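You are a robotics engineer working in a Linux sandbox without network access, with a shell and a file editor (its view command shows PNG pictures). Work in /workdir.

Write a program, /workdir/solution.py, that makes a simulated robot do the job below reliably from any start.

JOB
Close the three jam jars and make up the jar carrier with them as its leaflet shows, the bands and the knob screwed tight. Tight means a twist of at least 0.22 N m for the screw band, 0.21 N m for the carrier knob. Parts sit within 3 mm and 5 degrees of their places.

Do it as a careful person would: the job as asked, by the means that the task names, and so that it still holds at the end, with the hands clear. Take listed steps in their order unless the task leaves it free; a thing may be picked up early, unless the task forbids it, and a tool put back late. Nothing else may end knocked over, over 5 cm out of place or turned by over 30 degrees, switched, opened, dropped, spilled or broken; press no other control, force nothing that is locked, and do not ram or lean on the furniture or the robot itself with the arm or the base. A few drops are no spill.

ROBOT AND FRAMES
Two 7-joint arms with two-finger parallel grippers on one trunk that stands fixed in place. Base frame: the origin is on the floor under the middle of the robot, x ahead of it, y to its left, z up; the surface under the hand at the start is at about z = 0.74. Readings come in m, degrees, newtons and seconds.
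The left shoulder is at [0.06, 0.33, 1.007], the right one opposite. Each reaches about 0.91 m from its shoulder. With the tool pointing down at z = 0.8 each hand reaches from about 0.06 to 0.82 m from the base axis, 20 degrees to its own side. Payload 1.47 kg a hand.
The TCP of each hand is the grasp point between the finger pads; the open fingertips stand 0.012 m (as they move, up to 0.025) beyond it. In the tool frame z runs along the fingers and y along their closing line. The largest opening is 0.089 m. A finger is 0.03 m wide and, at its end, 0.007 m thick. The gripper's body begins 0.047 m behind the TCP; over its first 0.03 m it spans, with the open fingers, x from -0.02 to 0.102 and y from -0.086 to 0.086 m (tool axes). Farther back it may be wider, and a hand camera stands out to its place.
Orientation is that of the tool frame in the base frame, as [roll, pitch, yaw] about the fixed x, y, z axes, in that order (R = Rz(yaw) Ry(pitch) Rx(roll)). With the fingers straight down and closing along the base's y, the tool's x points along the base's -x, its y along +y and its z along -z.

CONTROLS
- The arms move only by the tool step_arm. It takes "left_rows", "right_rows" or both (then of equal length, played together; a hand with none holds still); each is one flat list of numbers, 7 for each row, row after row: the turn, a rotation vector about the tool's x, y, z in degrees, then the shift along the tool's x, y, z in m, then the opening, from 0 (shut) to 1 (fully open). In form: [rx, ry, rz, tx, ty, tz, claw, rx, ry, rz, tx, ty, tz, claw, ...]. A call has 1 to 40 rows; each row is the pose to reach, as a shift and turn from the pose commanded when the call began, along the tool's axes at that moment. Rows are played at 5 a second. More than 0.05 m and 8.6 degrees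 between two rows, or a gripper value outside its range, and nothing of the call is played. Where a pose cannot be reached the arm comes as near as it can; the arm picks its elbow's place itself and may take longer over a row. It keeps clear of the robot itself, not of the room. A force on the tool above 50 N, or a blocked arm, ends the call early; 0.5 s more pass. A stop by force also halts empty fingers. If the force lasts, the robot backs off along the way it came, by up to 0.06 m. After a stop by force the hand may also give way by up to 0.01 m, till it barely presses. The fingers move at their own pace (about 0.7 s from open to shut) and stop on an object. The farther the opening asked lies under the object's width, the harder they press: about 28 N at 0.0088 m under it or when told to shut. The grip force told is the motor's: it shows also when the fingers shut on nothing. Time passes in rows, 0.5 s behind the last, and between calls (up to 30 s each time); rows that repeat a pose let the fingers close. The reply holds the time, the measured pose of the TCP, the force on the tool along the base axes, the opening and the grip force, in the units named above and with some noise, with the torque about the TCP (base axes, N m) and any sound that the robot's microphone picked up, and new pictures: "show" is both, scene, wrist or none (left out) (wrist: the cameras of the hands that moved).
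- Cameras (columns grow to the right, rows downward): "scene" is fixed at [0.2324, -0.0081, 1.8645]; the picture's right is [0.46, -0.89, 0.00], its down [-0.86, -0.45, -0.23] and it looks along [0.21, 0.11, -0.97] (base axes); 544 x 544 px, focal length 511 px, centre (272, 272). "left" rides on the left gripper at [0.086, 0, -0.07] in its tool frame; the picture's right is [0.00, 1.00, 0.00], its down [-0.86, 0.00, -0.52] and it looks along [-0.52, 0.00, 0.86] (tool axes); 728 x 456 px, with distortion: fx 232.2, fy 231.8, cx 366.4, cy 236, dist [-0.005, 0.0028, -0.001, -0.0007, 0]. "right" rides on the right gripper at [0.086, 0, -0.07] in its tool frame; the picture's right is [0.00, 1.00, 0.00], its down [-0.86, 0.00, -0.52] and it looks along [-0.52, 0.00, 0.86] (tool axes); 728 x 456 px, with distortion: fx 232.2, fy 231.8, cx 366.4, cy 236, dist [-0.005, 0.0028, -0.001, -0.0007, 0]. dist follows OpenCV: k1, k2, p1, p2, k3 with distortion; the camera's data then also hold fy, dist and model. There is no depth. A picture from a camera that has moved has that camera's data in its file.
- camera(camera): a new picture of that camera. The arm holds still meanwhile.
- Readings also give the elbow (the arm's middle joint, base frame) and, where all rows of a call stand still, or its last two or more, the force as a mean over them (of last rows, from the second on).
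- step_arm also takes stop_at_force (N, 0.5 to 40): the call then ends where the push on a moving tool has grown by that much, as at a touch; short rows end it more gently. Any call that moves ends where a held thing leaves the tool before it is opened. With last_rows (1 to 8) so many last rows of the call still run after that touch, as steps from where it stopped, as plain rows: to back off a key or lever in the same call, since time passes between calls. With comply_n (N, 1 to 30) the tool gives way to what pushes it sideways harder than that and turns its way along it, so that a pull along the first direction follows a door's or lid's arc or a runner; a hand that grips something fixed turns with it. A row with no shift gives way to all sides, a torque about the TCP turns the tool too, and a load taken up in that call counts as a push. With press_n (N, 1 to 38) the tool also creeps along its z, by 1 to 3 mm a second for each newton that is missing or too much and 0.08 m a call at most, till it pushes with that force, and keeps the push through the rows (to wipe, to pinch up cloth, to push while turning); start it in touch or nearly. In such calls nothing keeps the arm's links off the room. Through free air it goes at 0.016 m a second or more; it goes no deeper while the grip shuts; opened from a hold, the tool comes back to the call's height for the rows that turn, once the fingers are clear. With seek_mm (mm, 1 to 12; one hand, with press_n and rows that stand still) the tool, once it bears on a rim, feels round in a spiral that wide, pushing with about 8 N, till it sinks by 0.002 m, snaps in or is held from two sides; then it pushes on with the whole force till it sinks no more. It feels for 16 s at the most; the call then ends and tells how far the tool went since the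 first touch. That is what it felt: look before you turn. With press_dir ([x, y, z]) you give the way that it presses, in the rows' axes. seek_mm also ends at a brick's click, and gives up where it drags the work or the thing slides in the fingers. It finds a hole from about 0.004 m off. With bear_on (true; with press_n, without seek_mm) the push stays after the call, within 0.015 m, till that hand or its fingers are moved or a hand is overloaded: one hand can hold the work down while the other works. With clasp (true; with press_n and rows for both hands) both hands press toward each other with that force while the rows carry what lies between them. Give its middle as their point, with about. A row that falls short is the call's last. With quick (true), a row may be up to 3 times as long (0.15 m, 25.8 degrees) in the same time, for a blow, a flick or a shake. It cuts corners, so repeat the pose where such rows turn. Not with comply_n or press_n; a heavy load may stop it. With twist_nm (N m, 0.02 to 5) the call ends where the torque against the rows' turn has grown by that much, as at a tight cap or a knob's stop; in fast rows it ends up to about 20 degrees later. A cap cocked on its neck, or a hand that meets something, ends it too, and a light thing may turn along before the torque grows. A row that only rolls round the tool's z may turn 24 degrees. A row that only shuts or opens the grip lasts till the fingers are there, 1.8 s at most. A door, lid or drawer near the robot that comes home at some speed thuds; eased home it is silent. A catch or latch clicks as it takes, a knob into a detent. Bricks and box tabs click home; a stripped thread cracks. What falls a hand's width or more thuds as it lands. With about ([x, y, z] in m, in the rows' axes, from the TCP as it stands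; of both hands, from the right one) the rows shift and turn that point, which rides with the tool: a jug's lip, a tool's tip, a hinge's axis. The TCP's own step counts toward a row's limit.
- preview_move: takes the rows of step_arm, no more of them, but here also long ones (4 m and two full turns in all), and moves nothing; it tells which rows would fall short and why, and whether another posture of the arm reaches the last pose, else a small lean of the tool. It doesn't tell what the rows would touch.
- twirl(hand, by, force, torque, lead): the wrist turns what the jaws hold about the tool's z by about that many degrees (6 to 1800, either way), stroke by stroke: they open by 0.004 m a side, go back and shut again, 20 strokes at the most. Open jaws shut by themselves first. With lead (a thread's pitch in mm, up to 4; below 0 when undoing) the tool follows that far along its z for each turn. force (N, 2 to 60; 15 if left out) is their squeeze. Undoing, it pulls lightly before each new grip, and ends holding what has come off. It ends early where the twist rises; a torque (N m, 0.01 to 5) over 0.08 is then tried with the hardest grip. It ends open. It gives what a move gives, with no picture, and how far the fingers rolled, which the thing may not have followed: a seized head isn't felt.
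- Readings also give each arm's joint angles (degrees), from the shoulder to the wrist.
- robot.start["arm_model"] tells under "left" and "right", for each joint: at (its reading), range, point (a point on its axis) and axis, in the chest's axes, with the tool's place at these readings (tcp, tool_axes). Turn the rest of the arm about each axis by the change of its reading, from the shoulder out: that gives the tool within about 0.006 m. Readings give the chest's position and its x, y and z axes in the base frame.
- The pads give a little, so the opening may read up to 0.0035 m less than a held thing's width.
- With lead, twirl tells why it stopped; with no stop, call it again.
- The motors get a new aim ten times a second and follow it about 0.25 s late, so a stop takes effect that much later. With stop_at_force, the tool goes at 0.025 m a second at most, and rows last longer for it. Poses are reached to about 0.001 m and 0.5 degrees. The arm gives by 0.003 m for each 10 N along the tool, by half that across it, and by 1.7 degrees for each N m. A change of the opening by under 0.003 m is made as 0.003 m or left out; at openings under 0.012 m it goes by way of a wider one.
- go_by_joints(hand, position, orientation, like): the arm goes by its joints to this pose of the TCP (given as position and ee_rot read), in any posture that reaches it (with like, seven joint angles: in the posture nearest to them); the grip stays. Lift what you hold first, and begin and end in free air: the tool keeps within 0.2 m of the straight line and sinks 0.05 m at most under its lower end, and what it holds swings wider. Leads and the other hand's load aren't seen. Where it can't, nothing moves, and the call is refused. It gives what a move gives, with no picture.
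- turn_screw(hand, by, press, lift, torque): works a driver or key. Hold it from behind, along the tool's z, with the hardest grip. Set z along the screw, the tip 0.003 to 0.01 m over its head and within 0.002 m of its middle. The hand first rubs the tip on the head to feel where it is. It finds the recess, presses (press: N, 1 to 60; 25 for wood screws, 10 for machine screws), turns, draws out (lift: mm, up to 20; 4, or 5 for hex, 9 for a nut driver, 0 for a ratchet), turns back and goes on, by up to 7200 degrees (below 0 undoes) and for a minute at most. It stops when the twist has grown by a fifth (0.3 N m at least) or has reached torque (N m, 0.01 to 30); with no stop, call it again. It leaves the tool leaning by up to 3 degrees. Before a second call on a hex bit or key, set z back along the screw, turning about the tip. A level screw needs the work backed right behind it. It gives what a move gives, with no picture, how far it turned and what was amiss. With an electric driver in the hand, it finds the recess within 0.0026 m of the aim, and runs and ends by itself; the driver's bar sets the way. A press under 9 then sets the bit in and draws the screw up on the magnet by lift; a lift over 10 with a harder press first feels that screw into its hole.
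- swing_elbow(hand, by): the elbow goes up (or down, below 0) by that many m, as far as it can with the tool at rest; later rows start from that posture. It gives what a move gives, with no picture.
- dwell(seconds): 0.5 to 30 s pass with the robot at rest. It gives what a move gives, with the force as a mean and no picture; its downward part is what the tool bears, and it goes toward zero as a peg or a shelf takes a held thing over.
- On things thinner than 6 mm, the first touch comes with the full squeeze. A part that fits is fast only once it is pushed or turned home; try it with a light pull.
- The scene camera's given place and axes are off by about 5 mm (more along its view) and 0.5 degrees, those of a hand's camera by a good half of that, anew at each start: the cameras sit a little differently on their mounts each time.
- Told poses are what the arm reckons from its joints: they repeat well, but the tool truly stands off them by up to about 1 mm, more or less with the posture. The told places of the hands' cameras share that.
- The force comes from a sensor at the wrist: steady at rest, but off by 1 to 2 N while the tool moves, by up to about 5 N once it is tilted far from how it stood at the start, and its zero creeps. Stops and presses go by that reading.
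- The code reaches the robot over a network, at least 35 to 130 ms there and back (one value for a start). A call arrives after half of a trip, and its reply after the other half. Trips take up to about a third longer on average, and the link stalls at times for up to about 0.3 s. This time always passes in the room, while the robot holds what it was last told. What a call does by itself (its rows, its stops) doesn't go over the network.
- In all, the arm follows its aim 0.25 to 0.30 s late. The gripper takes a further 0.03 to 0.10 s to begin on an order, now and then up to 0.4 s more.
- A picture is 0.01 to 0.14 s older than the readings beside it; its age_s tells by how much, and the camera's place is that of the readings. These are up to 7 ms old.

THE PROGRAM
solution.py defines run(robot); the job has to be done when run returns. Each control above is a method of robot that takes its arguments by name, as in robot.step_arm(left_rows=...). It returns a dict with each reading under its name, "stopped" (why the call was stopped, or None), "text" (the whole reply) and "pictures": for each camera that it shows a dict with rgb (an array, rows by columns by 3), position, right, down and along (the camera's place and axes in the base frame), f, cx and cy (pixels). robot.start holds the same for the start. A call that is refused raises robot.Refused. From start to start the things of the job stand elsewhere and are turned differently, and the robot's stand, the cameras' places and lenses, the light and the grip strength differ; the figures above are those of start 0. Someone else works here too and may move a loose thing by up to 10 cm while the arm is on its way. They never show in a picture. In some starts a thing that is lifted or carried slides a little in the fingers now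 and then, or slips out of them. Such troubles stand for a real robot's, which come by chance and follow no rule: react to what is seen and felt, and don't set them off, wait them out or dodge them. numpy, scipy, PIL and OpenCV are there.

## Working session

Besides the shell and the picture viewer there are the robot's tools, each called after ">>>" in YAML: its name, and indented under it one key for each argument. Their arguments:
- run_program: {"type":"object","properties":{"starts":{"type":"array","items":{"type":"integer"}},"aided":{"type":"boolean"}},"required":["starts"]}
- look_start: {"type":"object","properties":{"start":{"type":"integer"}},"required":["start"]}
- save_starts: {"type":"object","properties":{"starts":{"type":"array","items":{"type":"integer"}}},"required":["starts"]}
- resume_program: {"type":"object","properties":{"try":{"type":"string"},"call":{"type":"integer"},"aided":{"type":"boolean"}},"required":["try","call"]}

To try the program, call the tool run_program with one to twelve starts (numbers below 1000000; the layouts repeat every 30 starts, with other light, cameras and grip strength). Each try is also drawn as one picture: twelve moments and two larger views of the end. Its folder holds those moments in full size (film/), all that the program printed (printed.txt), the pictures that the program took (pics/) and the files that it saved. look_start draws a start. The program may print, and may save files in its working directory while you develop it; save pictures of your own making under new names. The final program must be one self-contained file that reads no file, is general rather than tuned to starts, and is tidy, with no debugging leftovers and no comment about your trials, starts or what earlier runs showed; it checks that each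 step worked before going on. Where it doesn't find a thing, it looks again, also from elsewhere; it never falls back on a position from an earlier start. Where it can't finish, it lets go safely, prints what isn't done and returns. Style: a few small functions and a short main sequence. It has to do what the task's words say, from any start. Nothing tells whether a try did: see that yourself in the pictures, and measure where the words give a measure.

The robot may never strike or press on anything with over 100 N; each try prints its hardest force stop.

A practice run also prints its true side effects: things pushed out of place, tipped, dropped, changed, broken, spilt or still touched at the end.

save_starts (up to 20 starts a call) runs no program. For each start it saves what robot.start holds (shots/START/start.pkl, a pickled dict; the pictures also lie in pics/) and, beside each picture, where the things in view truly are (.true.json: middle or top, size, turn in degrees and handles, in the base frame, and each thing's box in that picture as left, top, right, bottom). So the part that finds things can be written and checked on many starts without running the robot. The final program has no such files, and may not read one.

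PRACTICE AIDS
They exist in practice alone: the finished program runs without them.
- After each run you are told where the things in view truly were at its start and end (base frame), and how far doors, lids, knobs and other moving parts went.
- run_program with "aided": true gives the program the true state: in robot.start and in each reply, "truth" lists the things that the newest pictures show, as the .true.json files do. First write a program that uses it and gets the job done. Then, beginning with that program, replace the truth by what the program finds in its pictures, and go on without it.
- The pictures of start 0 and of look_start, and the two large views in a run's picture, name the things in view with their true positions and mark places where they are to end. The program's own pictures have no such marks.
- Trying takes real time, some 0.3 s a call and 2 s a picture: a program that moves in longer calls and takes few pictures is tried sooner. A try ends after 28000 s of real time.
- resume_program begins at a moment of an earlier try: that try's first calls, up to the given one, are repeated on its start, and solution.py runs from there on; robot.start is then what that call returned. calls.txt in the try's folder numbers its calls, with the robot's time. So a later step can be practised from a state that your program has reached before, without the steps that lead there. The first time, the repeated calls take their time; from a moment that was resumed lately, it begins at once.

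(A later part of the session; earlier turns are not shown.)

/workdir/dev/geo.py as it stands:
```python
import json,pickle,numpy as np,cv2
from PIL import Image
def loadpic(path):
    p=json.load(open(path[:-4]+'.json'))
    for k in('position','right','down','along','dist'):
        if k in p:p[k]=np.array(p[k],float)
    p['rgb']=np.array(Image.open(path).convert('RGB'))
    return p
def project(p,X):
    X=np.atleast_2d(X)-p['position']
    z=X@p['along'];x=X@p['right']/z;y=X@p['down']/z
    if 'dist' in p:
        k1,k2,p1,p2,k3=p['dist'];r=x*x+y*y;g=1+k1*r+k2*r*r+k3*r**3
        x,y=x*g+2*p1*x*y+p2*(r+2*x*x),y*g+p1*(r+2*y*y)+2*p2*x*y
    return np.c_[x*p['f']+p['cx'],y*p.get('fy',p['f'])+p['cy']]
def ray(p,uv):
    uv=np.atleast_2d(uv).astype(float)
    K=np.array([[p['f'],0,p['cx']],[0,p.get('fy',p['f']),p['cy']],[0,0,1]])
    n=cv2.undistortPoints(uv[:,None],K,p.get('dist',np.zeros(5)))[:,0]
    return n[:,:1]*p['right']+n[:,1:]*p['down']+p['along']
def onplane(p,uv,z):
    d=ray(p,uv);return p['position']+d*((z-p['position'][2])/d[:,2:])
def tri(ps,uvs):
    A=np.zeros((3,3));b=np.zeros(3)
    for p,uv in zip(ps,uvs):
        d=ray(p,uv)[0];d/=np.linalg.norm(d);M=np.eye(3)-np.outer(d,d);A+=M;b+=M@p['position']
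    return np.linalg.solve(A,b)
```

```bash
cd /workdir; ls runs/003_start0 runs/003_start0/pics; head -c 3500 runs/003_start0/printed.txt; head -8 runs/003_start0/calls.txt | cut -c1-300
```

```text
runs/003_start0:
calls.txt
film
film.png
pics
printed.txt
solution.py

runs/003_start0/pics:
000_left.json
000_left.png
000_right.json
000_right.png
000_scene.json
000_scene.png
003_left.json
003_left.png
006_left.json
006_left.png
008_left.json
008_left.png
010_left.json
010_left.png
013_left.json
013_left.png
015_scene.json
015_scene.png
017_left.json
017_left.png
019_left.json
019_left.png
023_left.json
023_left.png
025_left.json
025_left.png
027_left.json
027_left.png
029_left.json
029_left.png
032_left.json
032_left.png
034_left.json
034_left.png
039_right.json
039_right.png
041_right.json
041_right.png
045_right.json
045_right.png
047_right.json
047_right.png
051_right.json
051_right.png
053_right.json
053_right.png
['stopped', 'text', 'time_s', 'left_position', 'left_ee_rot', 'left_contact_force', 'left_wrist_torque', 'left_width', 'left_gripper_force', 'left_joint angles', 'left_elbow', 'right_position', 'right_ee_rot', 'right_contact_force', 'right_wrist_torque', 'right_width', 'right_gripper_force', 'right_joint angles', 'right_elbow', 'chest position', 'chest axes', 'truth', 'pictures', 'arm_model']
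right go [ 0.35 -0.42  1.07] -> [0.3496, -0.4202, 1.0691] [179.8, 0.0, -179.9] F [0.0, 0.2, 0.0] w 0.0887 0.0 q [41.9, -48.8, -37.8, 129.1, -27.3, 92.6, -166.6] None
time_s: 2.4
left_position: [0.4132, 0.2096, 1.0861]
left_ee_rot: [-179.9, 0.1, -179.9]
left_contact_force: [0.1, 0.1, 0.1]
left_wrist_torque: [-0.02, 0.02, 0.01]
left_width: 0.0887
left_gripper_force: 0.0
left_joint angles: [37.3, -21.3, -14.9, 117.7, -5.4, 82.8, -155.9]
left_elbow: [0.021, 0.376, 1.2978]
right_position: [0.3496, -0.4202, 1.0691]
right_ee_rot: [179.8, 0.0, -179.9]
right_contact_force: [0.0, 0.2, 0.0]
right_wrist_torque: [-0.01, 0.0, -0.01]
right_width: 0.0887
right_gripper_force: 0.0
right_joint angles: [41.9, -48.8, -37.8, 129.1, -27.3, 92.6, -166.6]
right_elbow: [-0.0619, -0.4829, 1.231]
right joints allow a turn about the tool's z of: [360.0, -60.0]
chest position: [-0.0, 0.0002, 1.007]
chest axes: [[1.0, 0.0, 0.0], [0.0, 1.0, -0.0001], [0.0, 0.0001, 1.0]]
dict_keys(['stopped', 'text', 'time_s', 'left_position', 'left_ee_rot', 'left_contact_force', 'left_wrist_torque', 'left_width', 'left_gripper_force', 'left_joint angles', 'left_elbow', 'right_position', 'right_ee_rot', 'right_contact_force', 'right_wrist_torque', 'right_width', 'right_gripper_force', 'right_joint angles', 'right_elbow', "right joints allow a turn about the tool's z of", 'chest position', 'chest axes', 'truth', 'pictures'])
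left go [0.55 0.12 1.  ] -> [0.5499, 0.1204, 1.0005] [-179.9, 34.7, 179.9] F [0.3, -0.3, 0.6] w 0.0887 0.0 q [32.4, -6.8, -6.4, 130.8, -33.4, 28.0, -128.4] None
left go [0.66 0.2  1.03] -> [0.6604, 0.2008, 1.03] [180.0, 34.8, 179.9] F [0.5, 0.3, 0.0] w 0.0887 0.1 q [26.4, 5.2, -13.3, 114.5, -14.2, 27.2, -155.9] None
left go [0.66 0.04 1.03] -> [0.66, 0.0409, 1.0303] [180.0, 34.9, 179.9] F [0.3, -0.2, 0.2] w 0.0887 0.0 q [36.2, 16.5, -7.8, 98.1, -23.9, 36.8, -135.2] None
left go [0.62 0.2  0.96] -> [0.6197, 0.2, 0.9599] [180.0, 34.9, 179.9] F [0.1, -0.2, 0.4] w 0.0887 0.0 q [25.3, 3.5, -12.4, 128.2, -25.5, 15.7, -144.5] None
left go [0.62 0.05 0.96] -> [0.6204, 0.0502, 0.9599] [179.8, 34.9, 179.9] F [0.4, 0.2, 0.3] w 0.0887 0.1 q [39.7, 13.9, -11.2, 112.9, -32.7, 26.2, -124.4] None
left go [0.5  0.2  1.05] -> [0.4994, 0.1996, 1.0507] [-179.7, 0.3, 179.8] F [0.1, -0.1, -0.4] w 0.0887 0.0 q [28.2, -4.5, -11.3, 108.2, -0.7, 75.9, -163.0] None
taken
left go [0.5  0.09 0.95] -> [0.5, 0.0901, 0.9506] [180.0, 0.1, 179.9] F [0.0, 0.0, 0.5] w 0.0887 0.0 q [33.3, 6.8, -5.0, 111.6, 0.6, 61.6, -152.0] None
left go [0.44 0.09 0.9 ] -> [0.4396, 0.0904, 0.9009] [-179.9, 0.2, 179.8] F [-0.2, 0.3, 0.1] w 0.0887 0.1 q [35.0, 0.6, -2.8, 127.9, 0.0, 51.3, -147.9] None
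left go [0.44 0.09 0.95] -> [0.4399, 0.0903, 0.9502] [-179.9, 0.1, 179.8] F [0.2, 0.1, -0.3] w 0.0887 0.1 q [34.8, -2.9, -2.5, 123.2, -0.1, 59.6, -147.9] None
left go [0.508 0.4   0.95 ] -> [0.5083, 0.3991, 0.9505] [-179.9, 0.0, 179.7] F [-0.1, -0.3, 0.1] w 0.0887 0.1 q [76.9, -15.8, -80.8, 121.5, -17.5, 62.3, -175.5] None
left go [0.508 0.4   0.85 ] -> [0.508, 0.3995, 0.85] [-179.9, 0.0, 179.8] F [0.2, 0.2, 0.2] w 0.0887 0.1 q [96.2,1 2.4 s step_arm
2 4.0 s step_arm
3 4.1 s camera
4 5.6 s step_arm
5 5.6 s camera
6 7.8 s step_arm
7 7.8 s camera
8 10.2 s step_arm
```

```bash
cd /workdir; cat > dev/mont.py <<'E'
import sys
from PIL import Image,ImageDraw
# usage: mont.py out cols scale files...
out,cols,sc=sys.argv[1],int(sys.argv[2]),float(sys.argv[3]);fs=sys.argv[4:]
ims=[]
for f in fs:
    box=None
    if ':' in f: f,b=f.split(':');box=tuple(map(int,b.split(',')))
    im=Image.open(f).convert('RGB')
    if box: im=im.crop(box)
    im=im.resize((int(im.width*sc),int(im.height*sc)),Image.LANCZOS)
    ImageDraw.Draw(im).text((3,3),f.split('/')[-1],fill=(255,255,0))
    ims.append(im)
w=max(i.width for i in ims);h=max(i.height for i in ims)
W=Image.new('RGB',(w*cols,h*((len(ims)+cols-1)//cols)))
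for k,i in enumerate(ims):W.paste(i,(w*(k%cols),h*(k//cols)))
W.save(out)
E
cd runs/003_start0/pics; python3 -c "
from PIL import Image
for n in ('003','006','008','010','013'):
    Image.open(n+'_left.png').rotate(180).save('/tmp/r'+n+'.png')
"; cd /workdir; python3 dev/mont.py t.png 2 1.4 /tmp/r003.png /tmp/r006.png /tmp/r008.png /tmp/r010.png /tmp/r013.png
```

```text
(no output)
```

View /workdir/t.png

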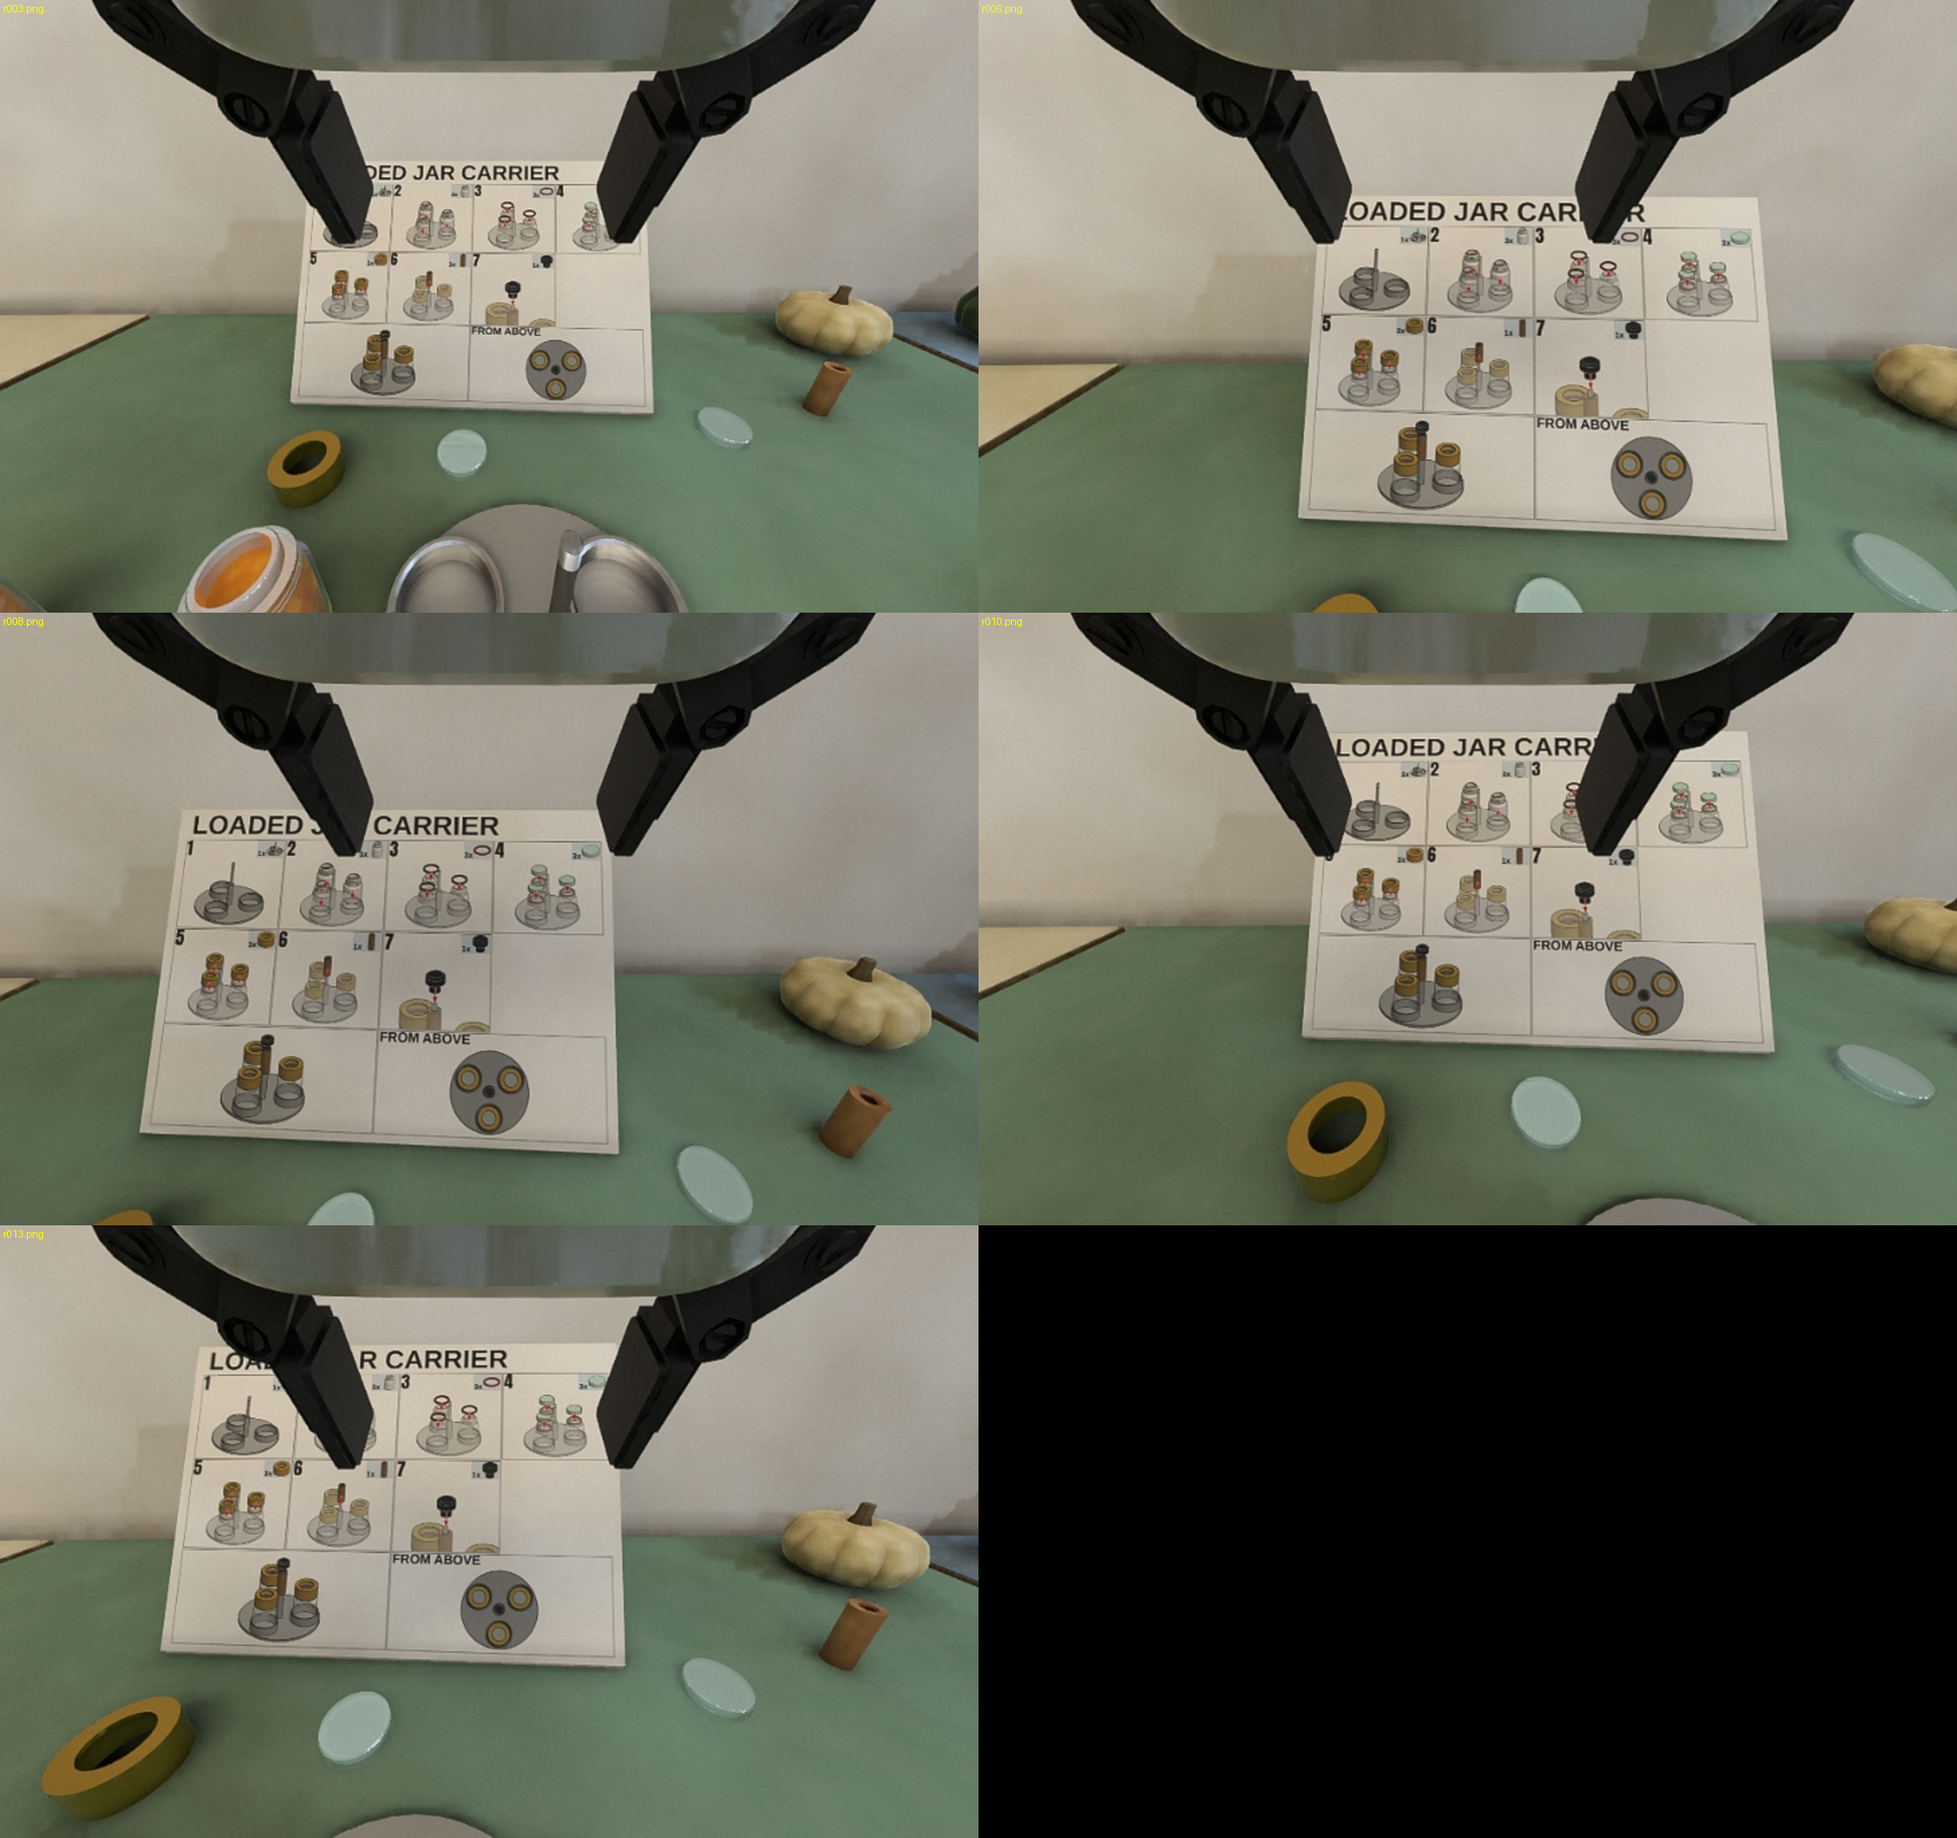

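```bash
cd /workdir; python3 dev/mont.py t.png 1 4.5 /tmp/r008.png:100,140,470,410; P=runs/003_start0/pics; python3 dev/mont.py t2.png 2 1.35 $P/017_left.png $P/019_left.png $P/023_left.png $P/025_left.png $P/027_left.png $P/029_left.png
```

```text
(no output)
```

View /workdir/t.png

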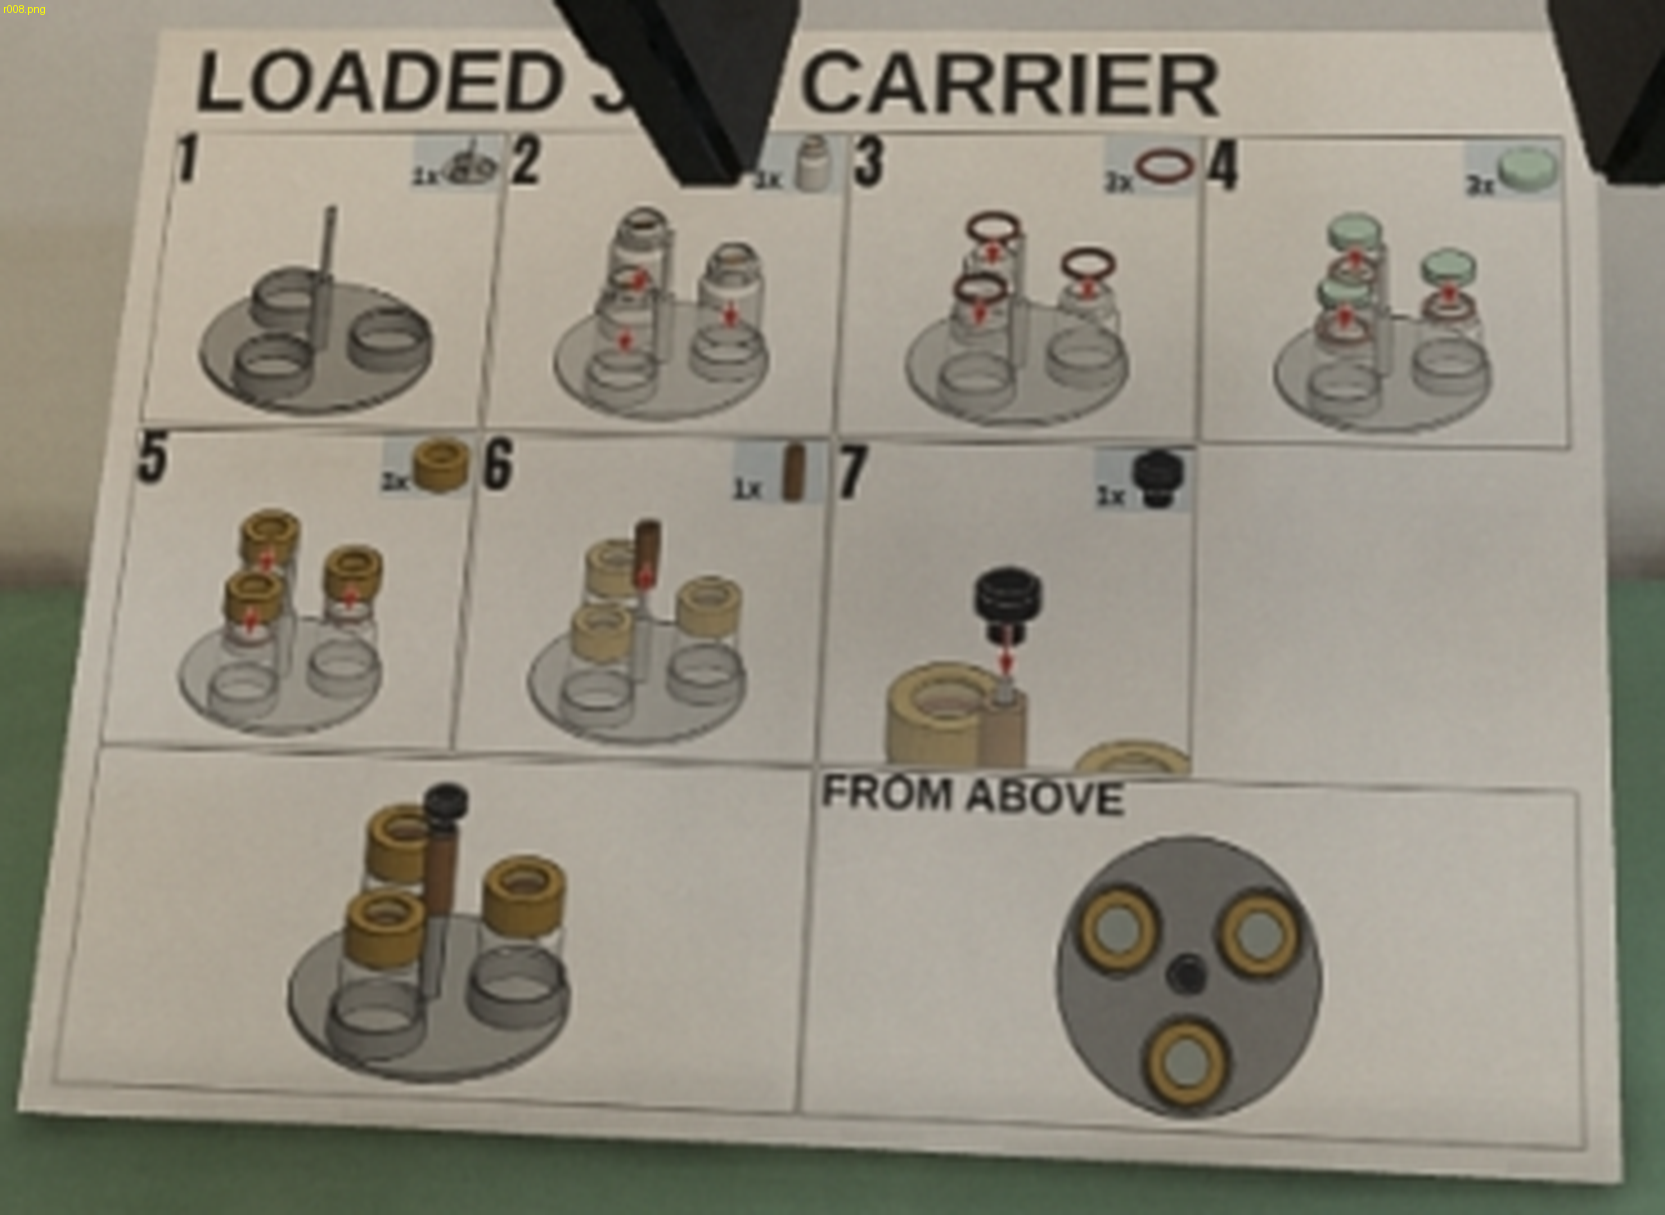

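View /workdir/t2.png

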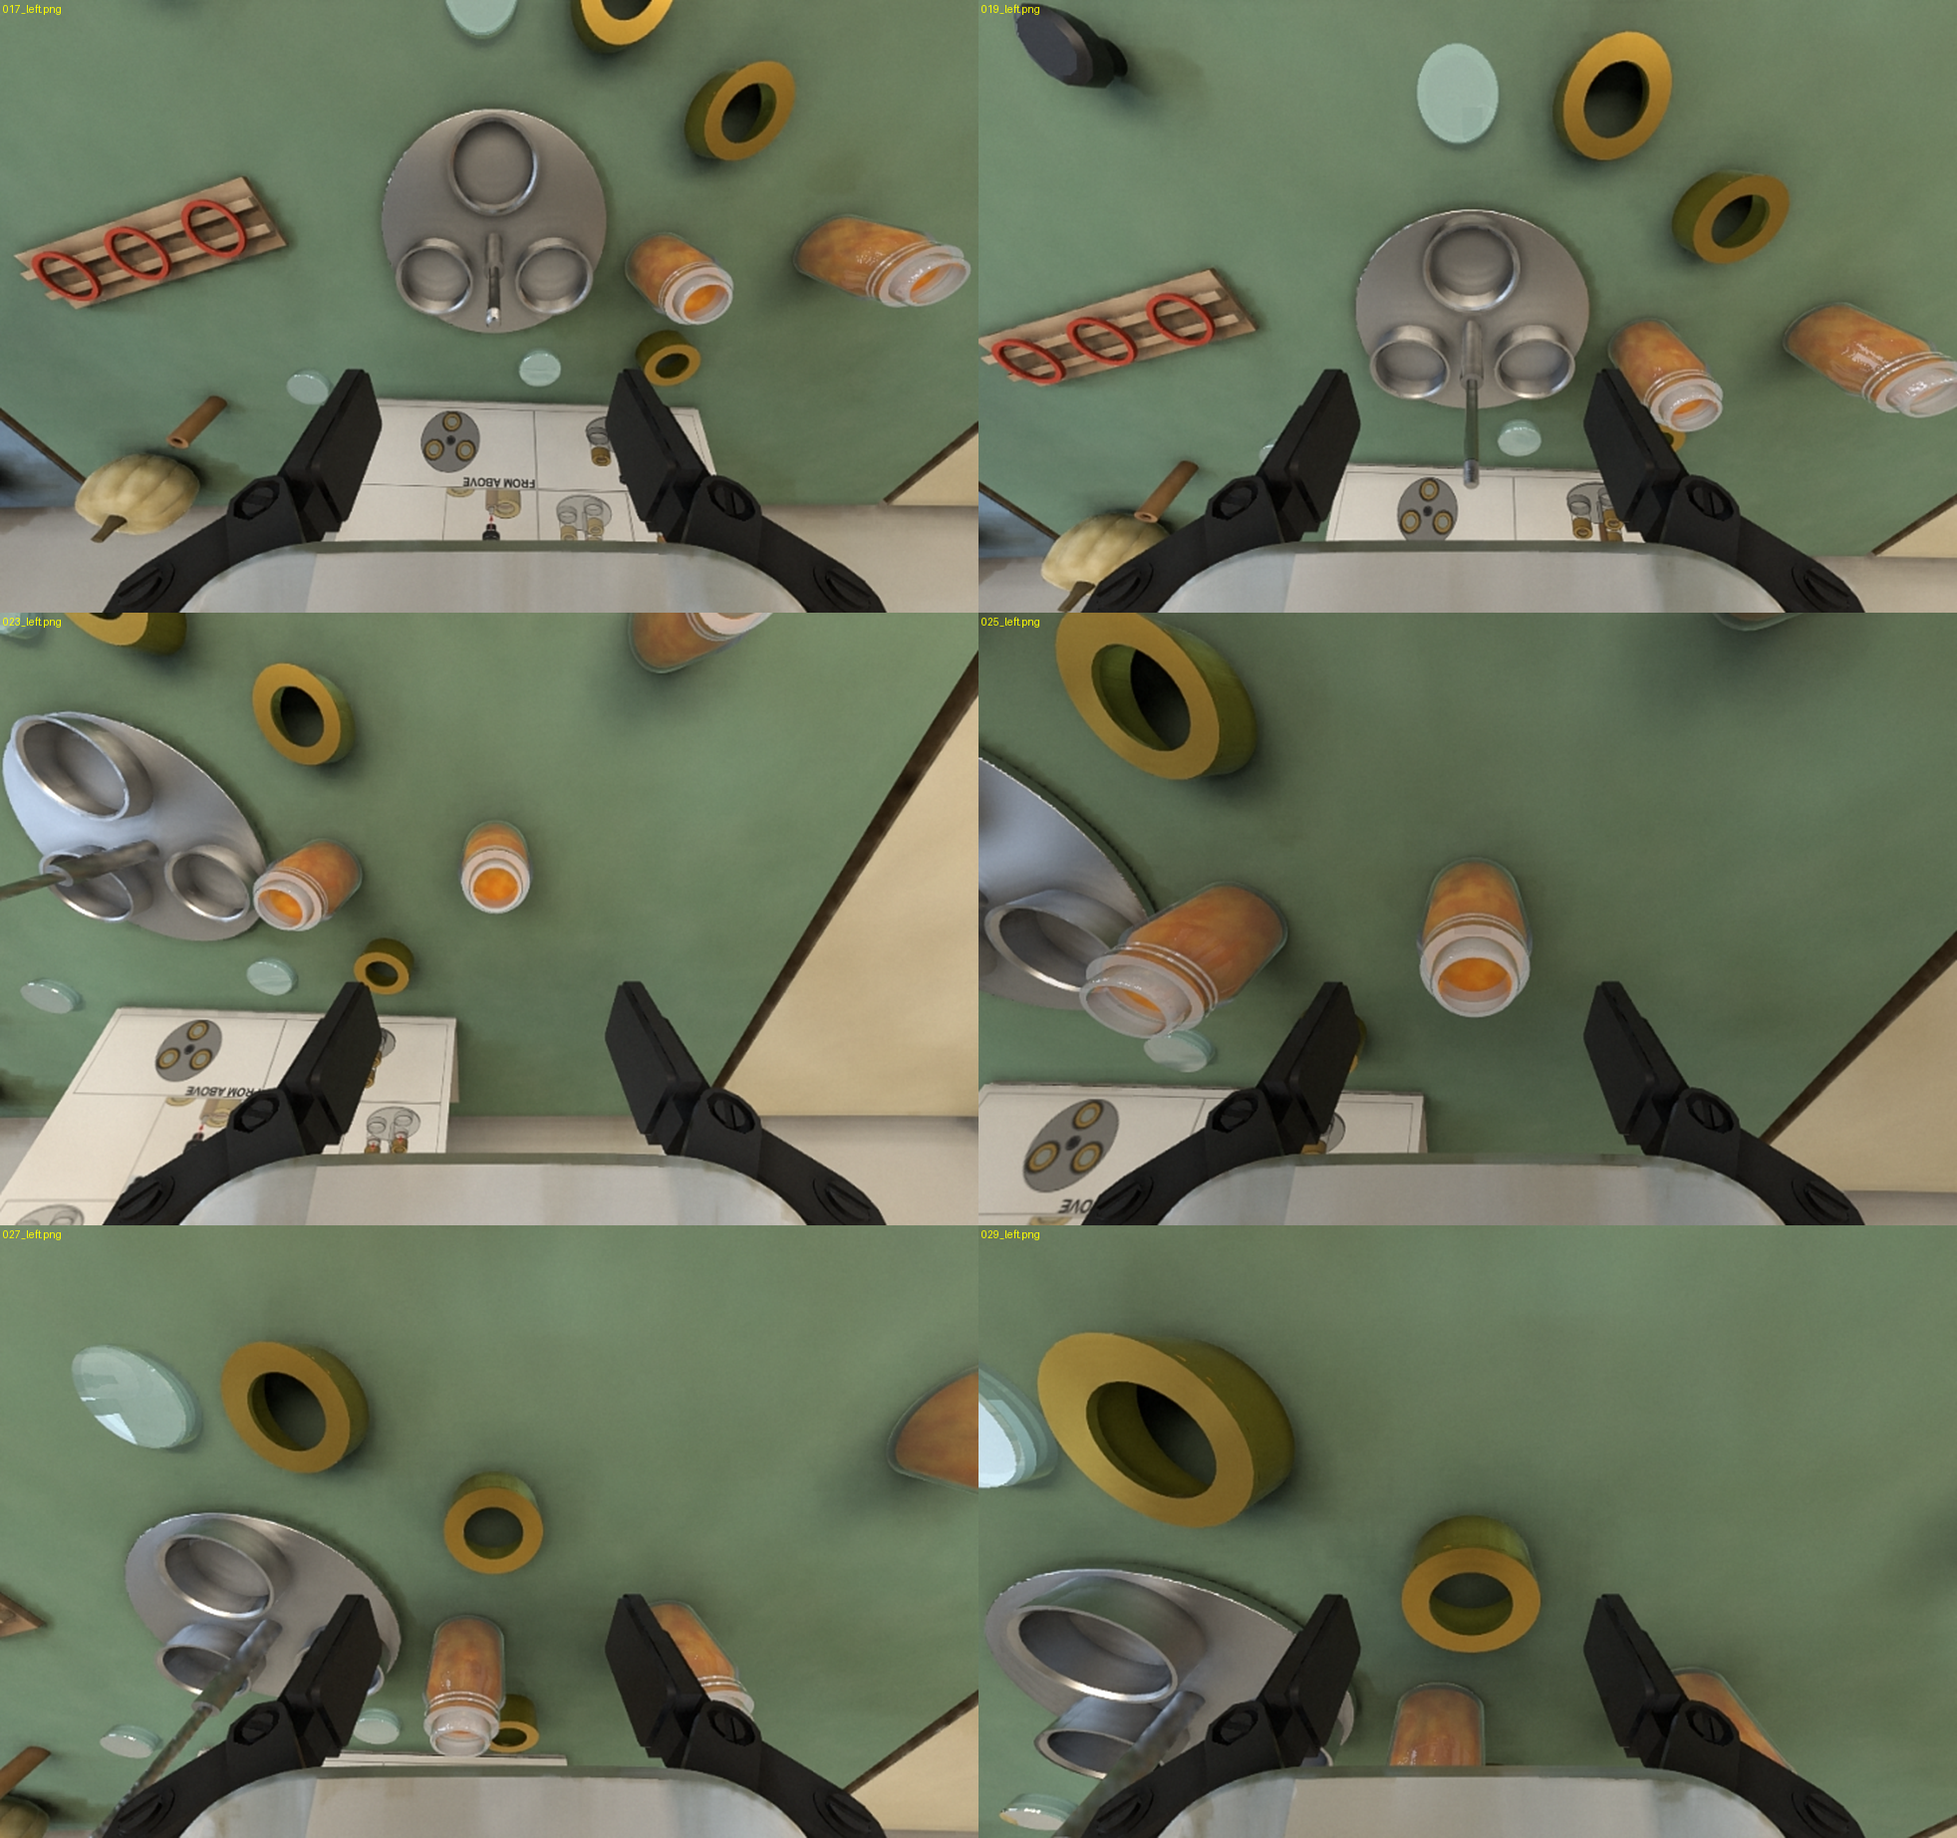

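```bash
cd /workdir; P=runs/003_start0/pics; B=240,150,490,350; python3 dev/mont.py t2.png 3 2.6 $P/034_left.png:$B $P/039_right.png:$B $P/041_right.png:$B $P/047_right.png:$B $P/053_right.png:$B $P/025_left.png:$B $P/025_left.png:40,150,290,350 $P/019_left.png:240,170,490,370 $P/019_left.png:0,0,250,200
```

```text
(no output)
```

View /workdir/t2.png

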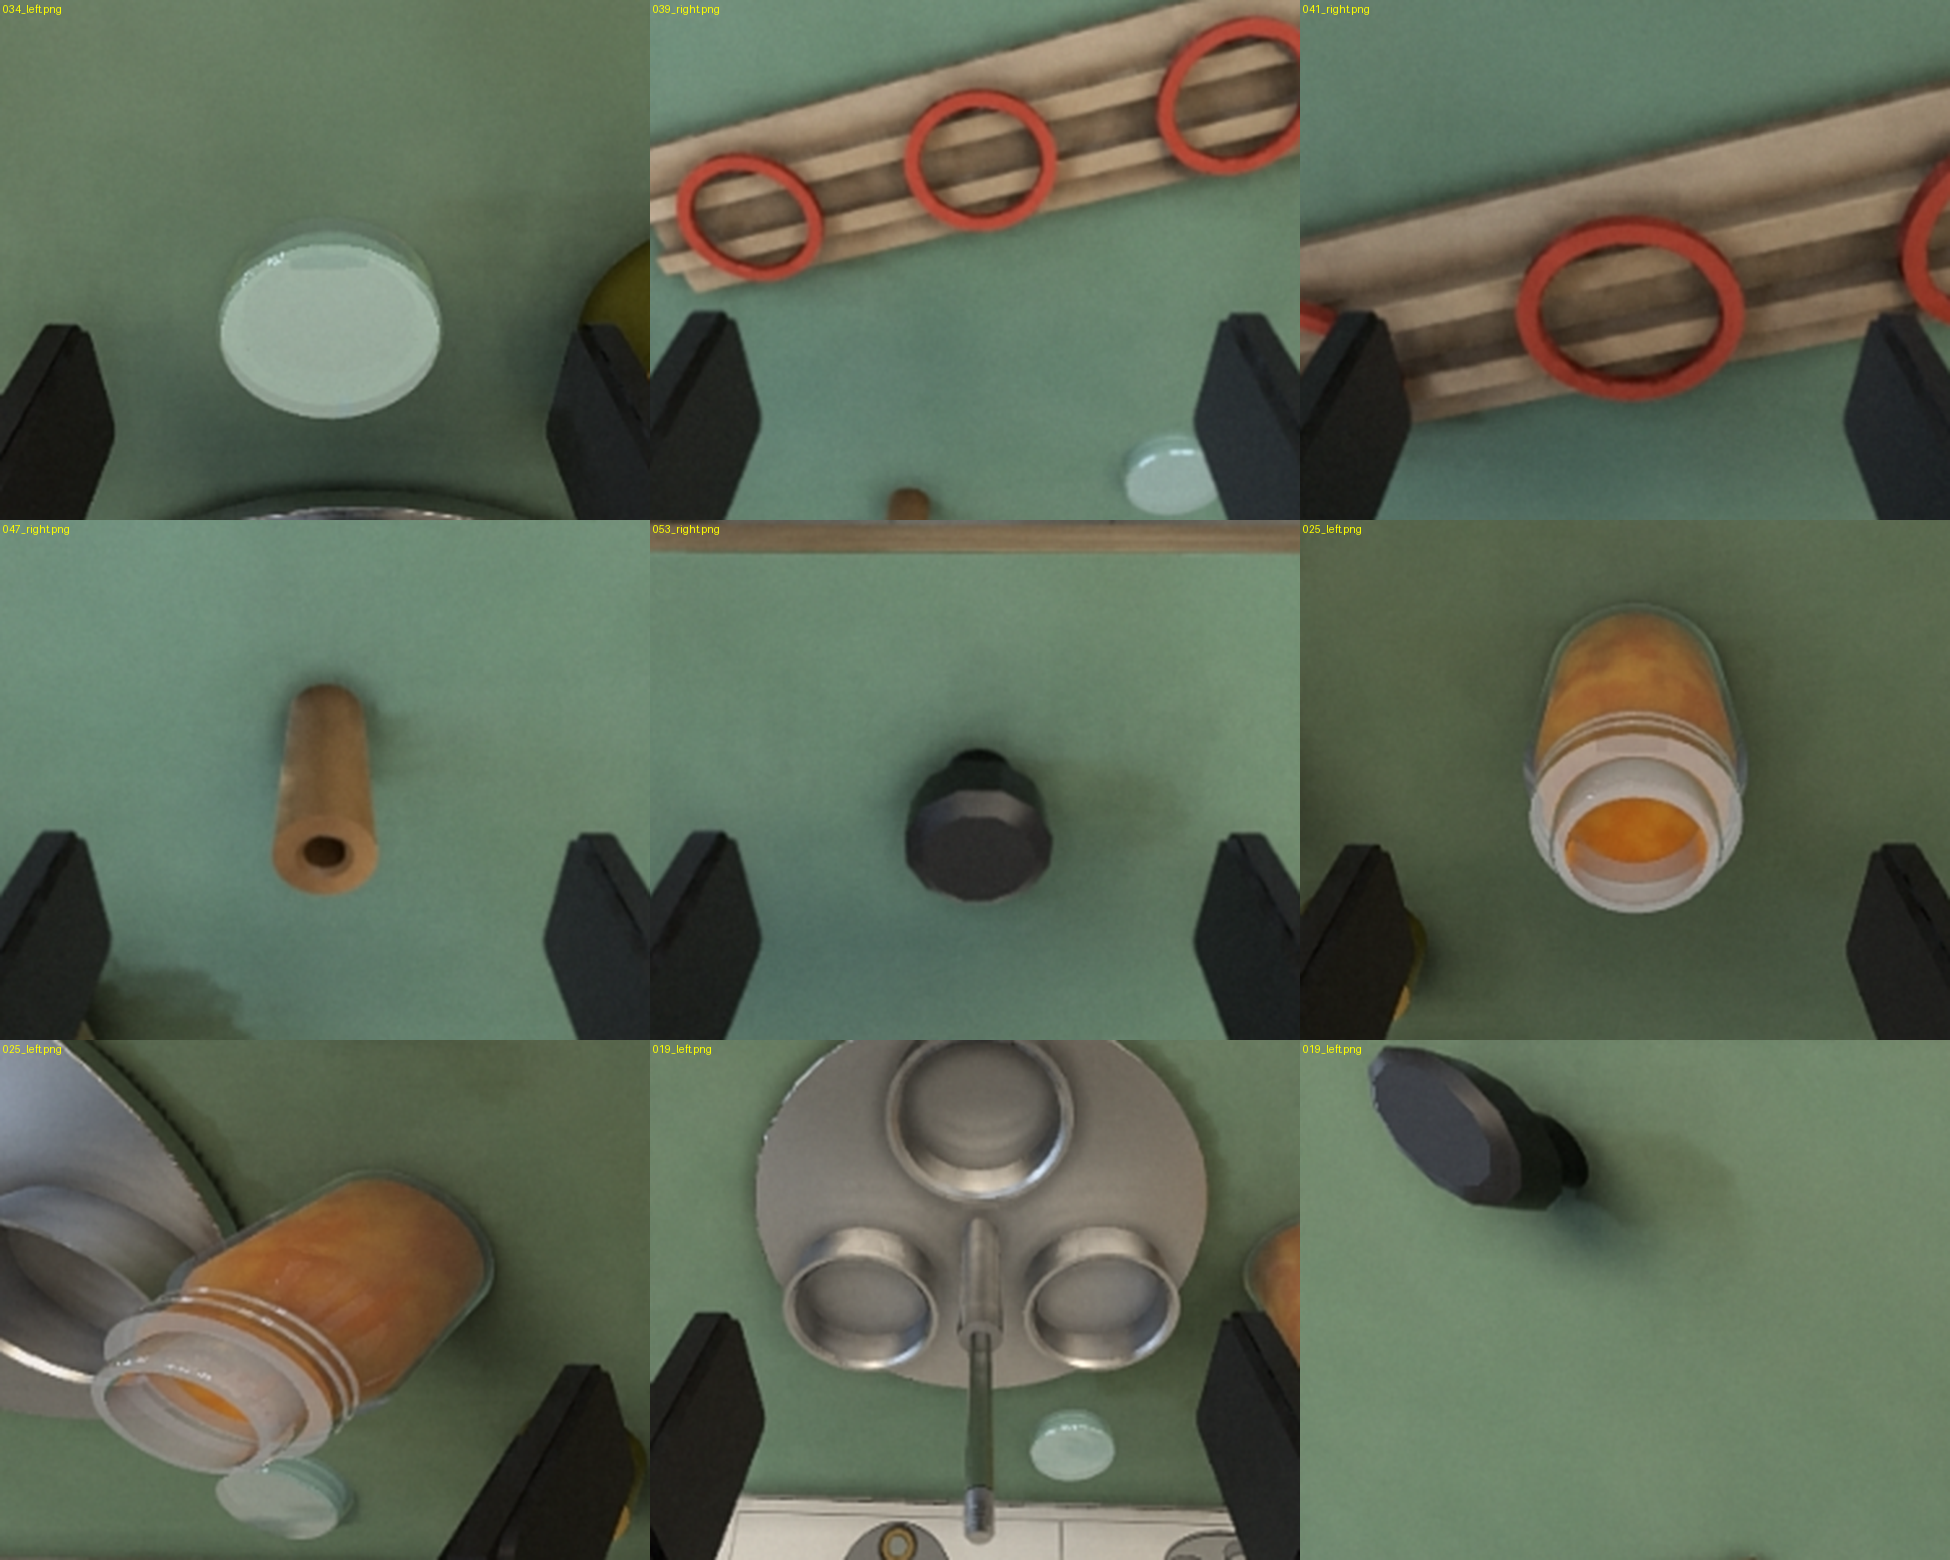

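```bash
cd /workdir; cat > dev/truth.py <<'E'
import json,numpy as np
def truth(s):
    T={}
    for c in ('scene','left','right'):
        for t in json.load(open(f'/workdir/shots/{s}/pics/000_{c}.true.json'))['things']:
            T[(t['name'],tuple(t['centre']))]=t
    return list(T.values())
E
python3 -c "
import sys;sys.path.insert(0,'dev')
from truth import *
import pickle
for s in range(20):
    T=truth(s);o=[]
    d=pickle.load(open(f'shots/{s}/start.pkl','rb'))
    for t in T:
        c=np.array(t['centre'][:2]);dl=np.hypot(*(c-[.06,.33]));dr=np.hypot(*(c-[.06,-.33]))
        if t['name']=='jar carrier': o.insert(0,f'carrier L{dl:.3f} R{dr:.3f} yaw {t[\"yaw\"]}')
        elif min(dl,dr)>0.69:o.append(f'{t[\"name\"].split()[-1]} L{dl:.3f} R{dr:.3f}')
    print(s,d['arm_model']['left']['point'][0],d['chest position'],o)
print(sorted(set(t['name'] for s in range(20) for t in truth(s))))
"

```

```text
0 [0.06, 0.33, 0.0] [-0.0, 0.0001, 1.007] ['carrier L0.501 R0.608 yaw -90.0']
1 [0.06, 0.33, 0.0] [-0.0001, 0.0001, 1.0071] ['carrier L0.557 R0.651 yaw -92.0', 'jar L0.717 R0.871', 'lid L0.717 R0.762', 'lid L0.803 R0.696', 'sleeve L0.910 R0.726']
2 [0.06, 0.33, 0.0] [-0.0002, 0.0, 1.0072] ['carrier L0.569 R0.614 yaw -90.0', 'lid L0.758 R0.695', 'knob L0.718 R0.773']
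3 [0.06, 0.33, 0.0] [0.0, -0.0, 1.007] ['carrier L0.640 R0.707 yaw 92.0']
4 [0.06, 0.33, 0.0] [-0.0002, -0.0, 1.0071] ['carrier L0.741 R0.712 yaw -81.0', 'lid L1.032 R0.806']
5 [0.06, 0.33, 0.0] [-0.0001, 0.0, 1.0069] ['carrier L0.486 R0.644 yaw -98.0', 'lid L0.869 R0.775']
6 [0.06, 0.33, 0.0] [0.0001, 0.0, 1.007] ['carrier L0.484 R0.640 yaw 88.0', 'jar L0.708 R0.810', 'band L0.760 R1.072', 'knob L0.763 R0.778']
7 [0.06, 0.33, 0.0] [0.0002, 0.0, 1.007] ['carrier L0.678 R0.620 yaw -89.0', 'jar L0.781 R0.820', 'band L0.692 R0.895']
8 [0.06, 0.33, 0.0] [0.0, 0.0, 1.0069] ['carrier L0.513 R0.611 yaw 177.0', 'jar L0.711 R0.723', 'lid L0.809 R0.708', 'lid L0.931 R0.754']
9 [0.06, 0.33, 0.0] [-0.0002, 0.0, 1.007] ['carrier L0.528 R0.685 yaw -83.0', 'lid L0.716 R0.693', 'sleeve L0.718 R0.805']
10 [0.06, 0.33, 0.0] [0.0001, -0.0001, 1.0071] ['carrier L0.583 R0.618 yaw -89.0', 'sleeve L0.722 R0.815', 'band L0.777 R0.720', 'knob L0.941 R0.754']
11 [0.06, 0.33, 0.0] [0.0002, 0.0001, 1.007] ['carrier L0.543 R0.673 yaw -92.0', 'lid L0.773 R0.705', 'sleeve L0.872 R0.728']
12 [0.06, 0.33, 0.0] [-0.0, -0.0, 1.0071] ['carrier L0.498 R0.627 yaw 11.0', 'lid L0.945 R0.793']
13 [0.06, 0.33, 0.0] [-0.0, -0.0, 1.007] ['carrier L0.603 R0.698 yaw 178.0', 'lid L0.764 R0.696', 'lid L0.939 R0.704', 'lid L0.853 R0.693']
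14 [0.06, 0.33, 0.0] [-0.0, 0.0, 1.0069] ['carrier L0.456 R0.641 yaw -88.0']
15 [0.06, 0.33, 0.0] [0.0, 0.0001, 1.007] ['carrier L0.526 R0.508 yaw 98.0']
16 [0.06, 0.33, 0.0] [-0.0, 0.0001, 1.0071] ['carrier L0.501 R0.627 yaw -87.0']
17 [0.06, 0.33, 0.0] [0.0, 0.0, 1.0069] ['carrier L0.627 R0.710 yaw -86.0', 'sleeve L0.870 R0.771']
18 [0.06, 0.33, 0.0] [-0.0002, 0.0001, 1.0071] ['carrier L0.657 R0.603 yaw -87.0', 'lid L0.998 R0.706']
19 [0.06, 0.33, 0.0] [-0.0002, 0.0, 1.0071] ['carrier L0.541 R0.592 yaw 180.0']
['carrier knob', 'glass disc lid', 'glass-top jar', 'jar carrier', 'ribbed drying board', 'screw band', 'sealing ring', 'wooden sleeve']
```

```bash
cd /workdir; python3 - <<'E'
import sys;sys.path.insert(0,'dev')
from geo import *
import cv2
P='runs/003_start0/pics/'
def draw(f,circles,box,sc):
    p=loadpic(P+f);x0,y0,x1,y1=box
    im=cv2.resize(p['rgb'][y0:y1,x0:x1],None,fx=sc,fy=sc,interpolation=cv2.INTER_CUBIC)
    a=np.linspace(0,2*np.pi,48)
    for x,y,z,r in circles:
        uv=project(p,np.c_[x+r*np.cos(a),y+r*np.sin(a),z+0*a])
        for u,v in uv: cv2.circle(im,(int((u-x0+.5)*sc),int((v-y0+.5)*sc)),1,(0,0,255),-1)
    return im
J=lambda x,y:[(x,y,0.824,0.019),(x,y,0.816,0.0245),(x,y,0.74,0.029)]
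C=[(0.5,0.09,0.746,0.1),(0.5,0.09,0.887,0.004),(0.5,0.09,0.815,0.008)]+[(0.5+0.062*np.cos(a),0.09+0.062*np.sin(a),0.766,0.034) for a in np.radians([180,60,-60])]
ims=[draw('025_left.png',J(.508,.4),(290,170,450,330),5),draw('025_left.png',J(.523,.245),(70,170,230,330),5),draw('017_left.png',C,(270,70,470,270),4),draw('019_left.png',C,(270,160,470,360),4)]
Image.fromarray(np.vstack([np.hstack(ims[:2]),np.hstack(ims[2:])])).save('t.png')
E
```

```text
(no output)
```

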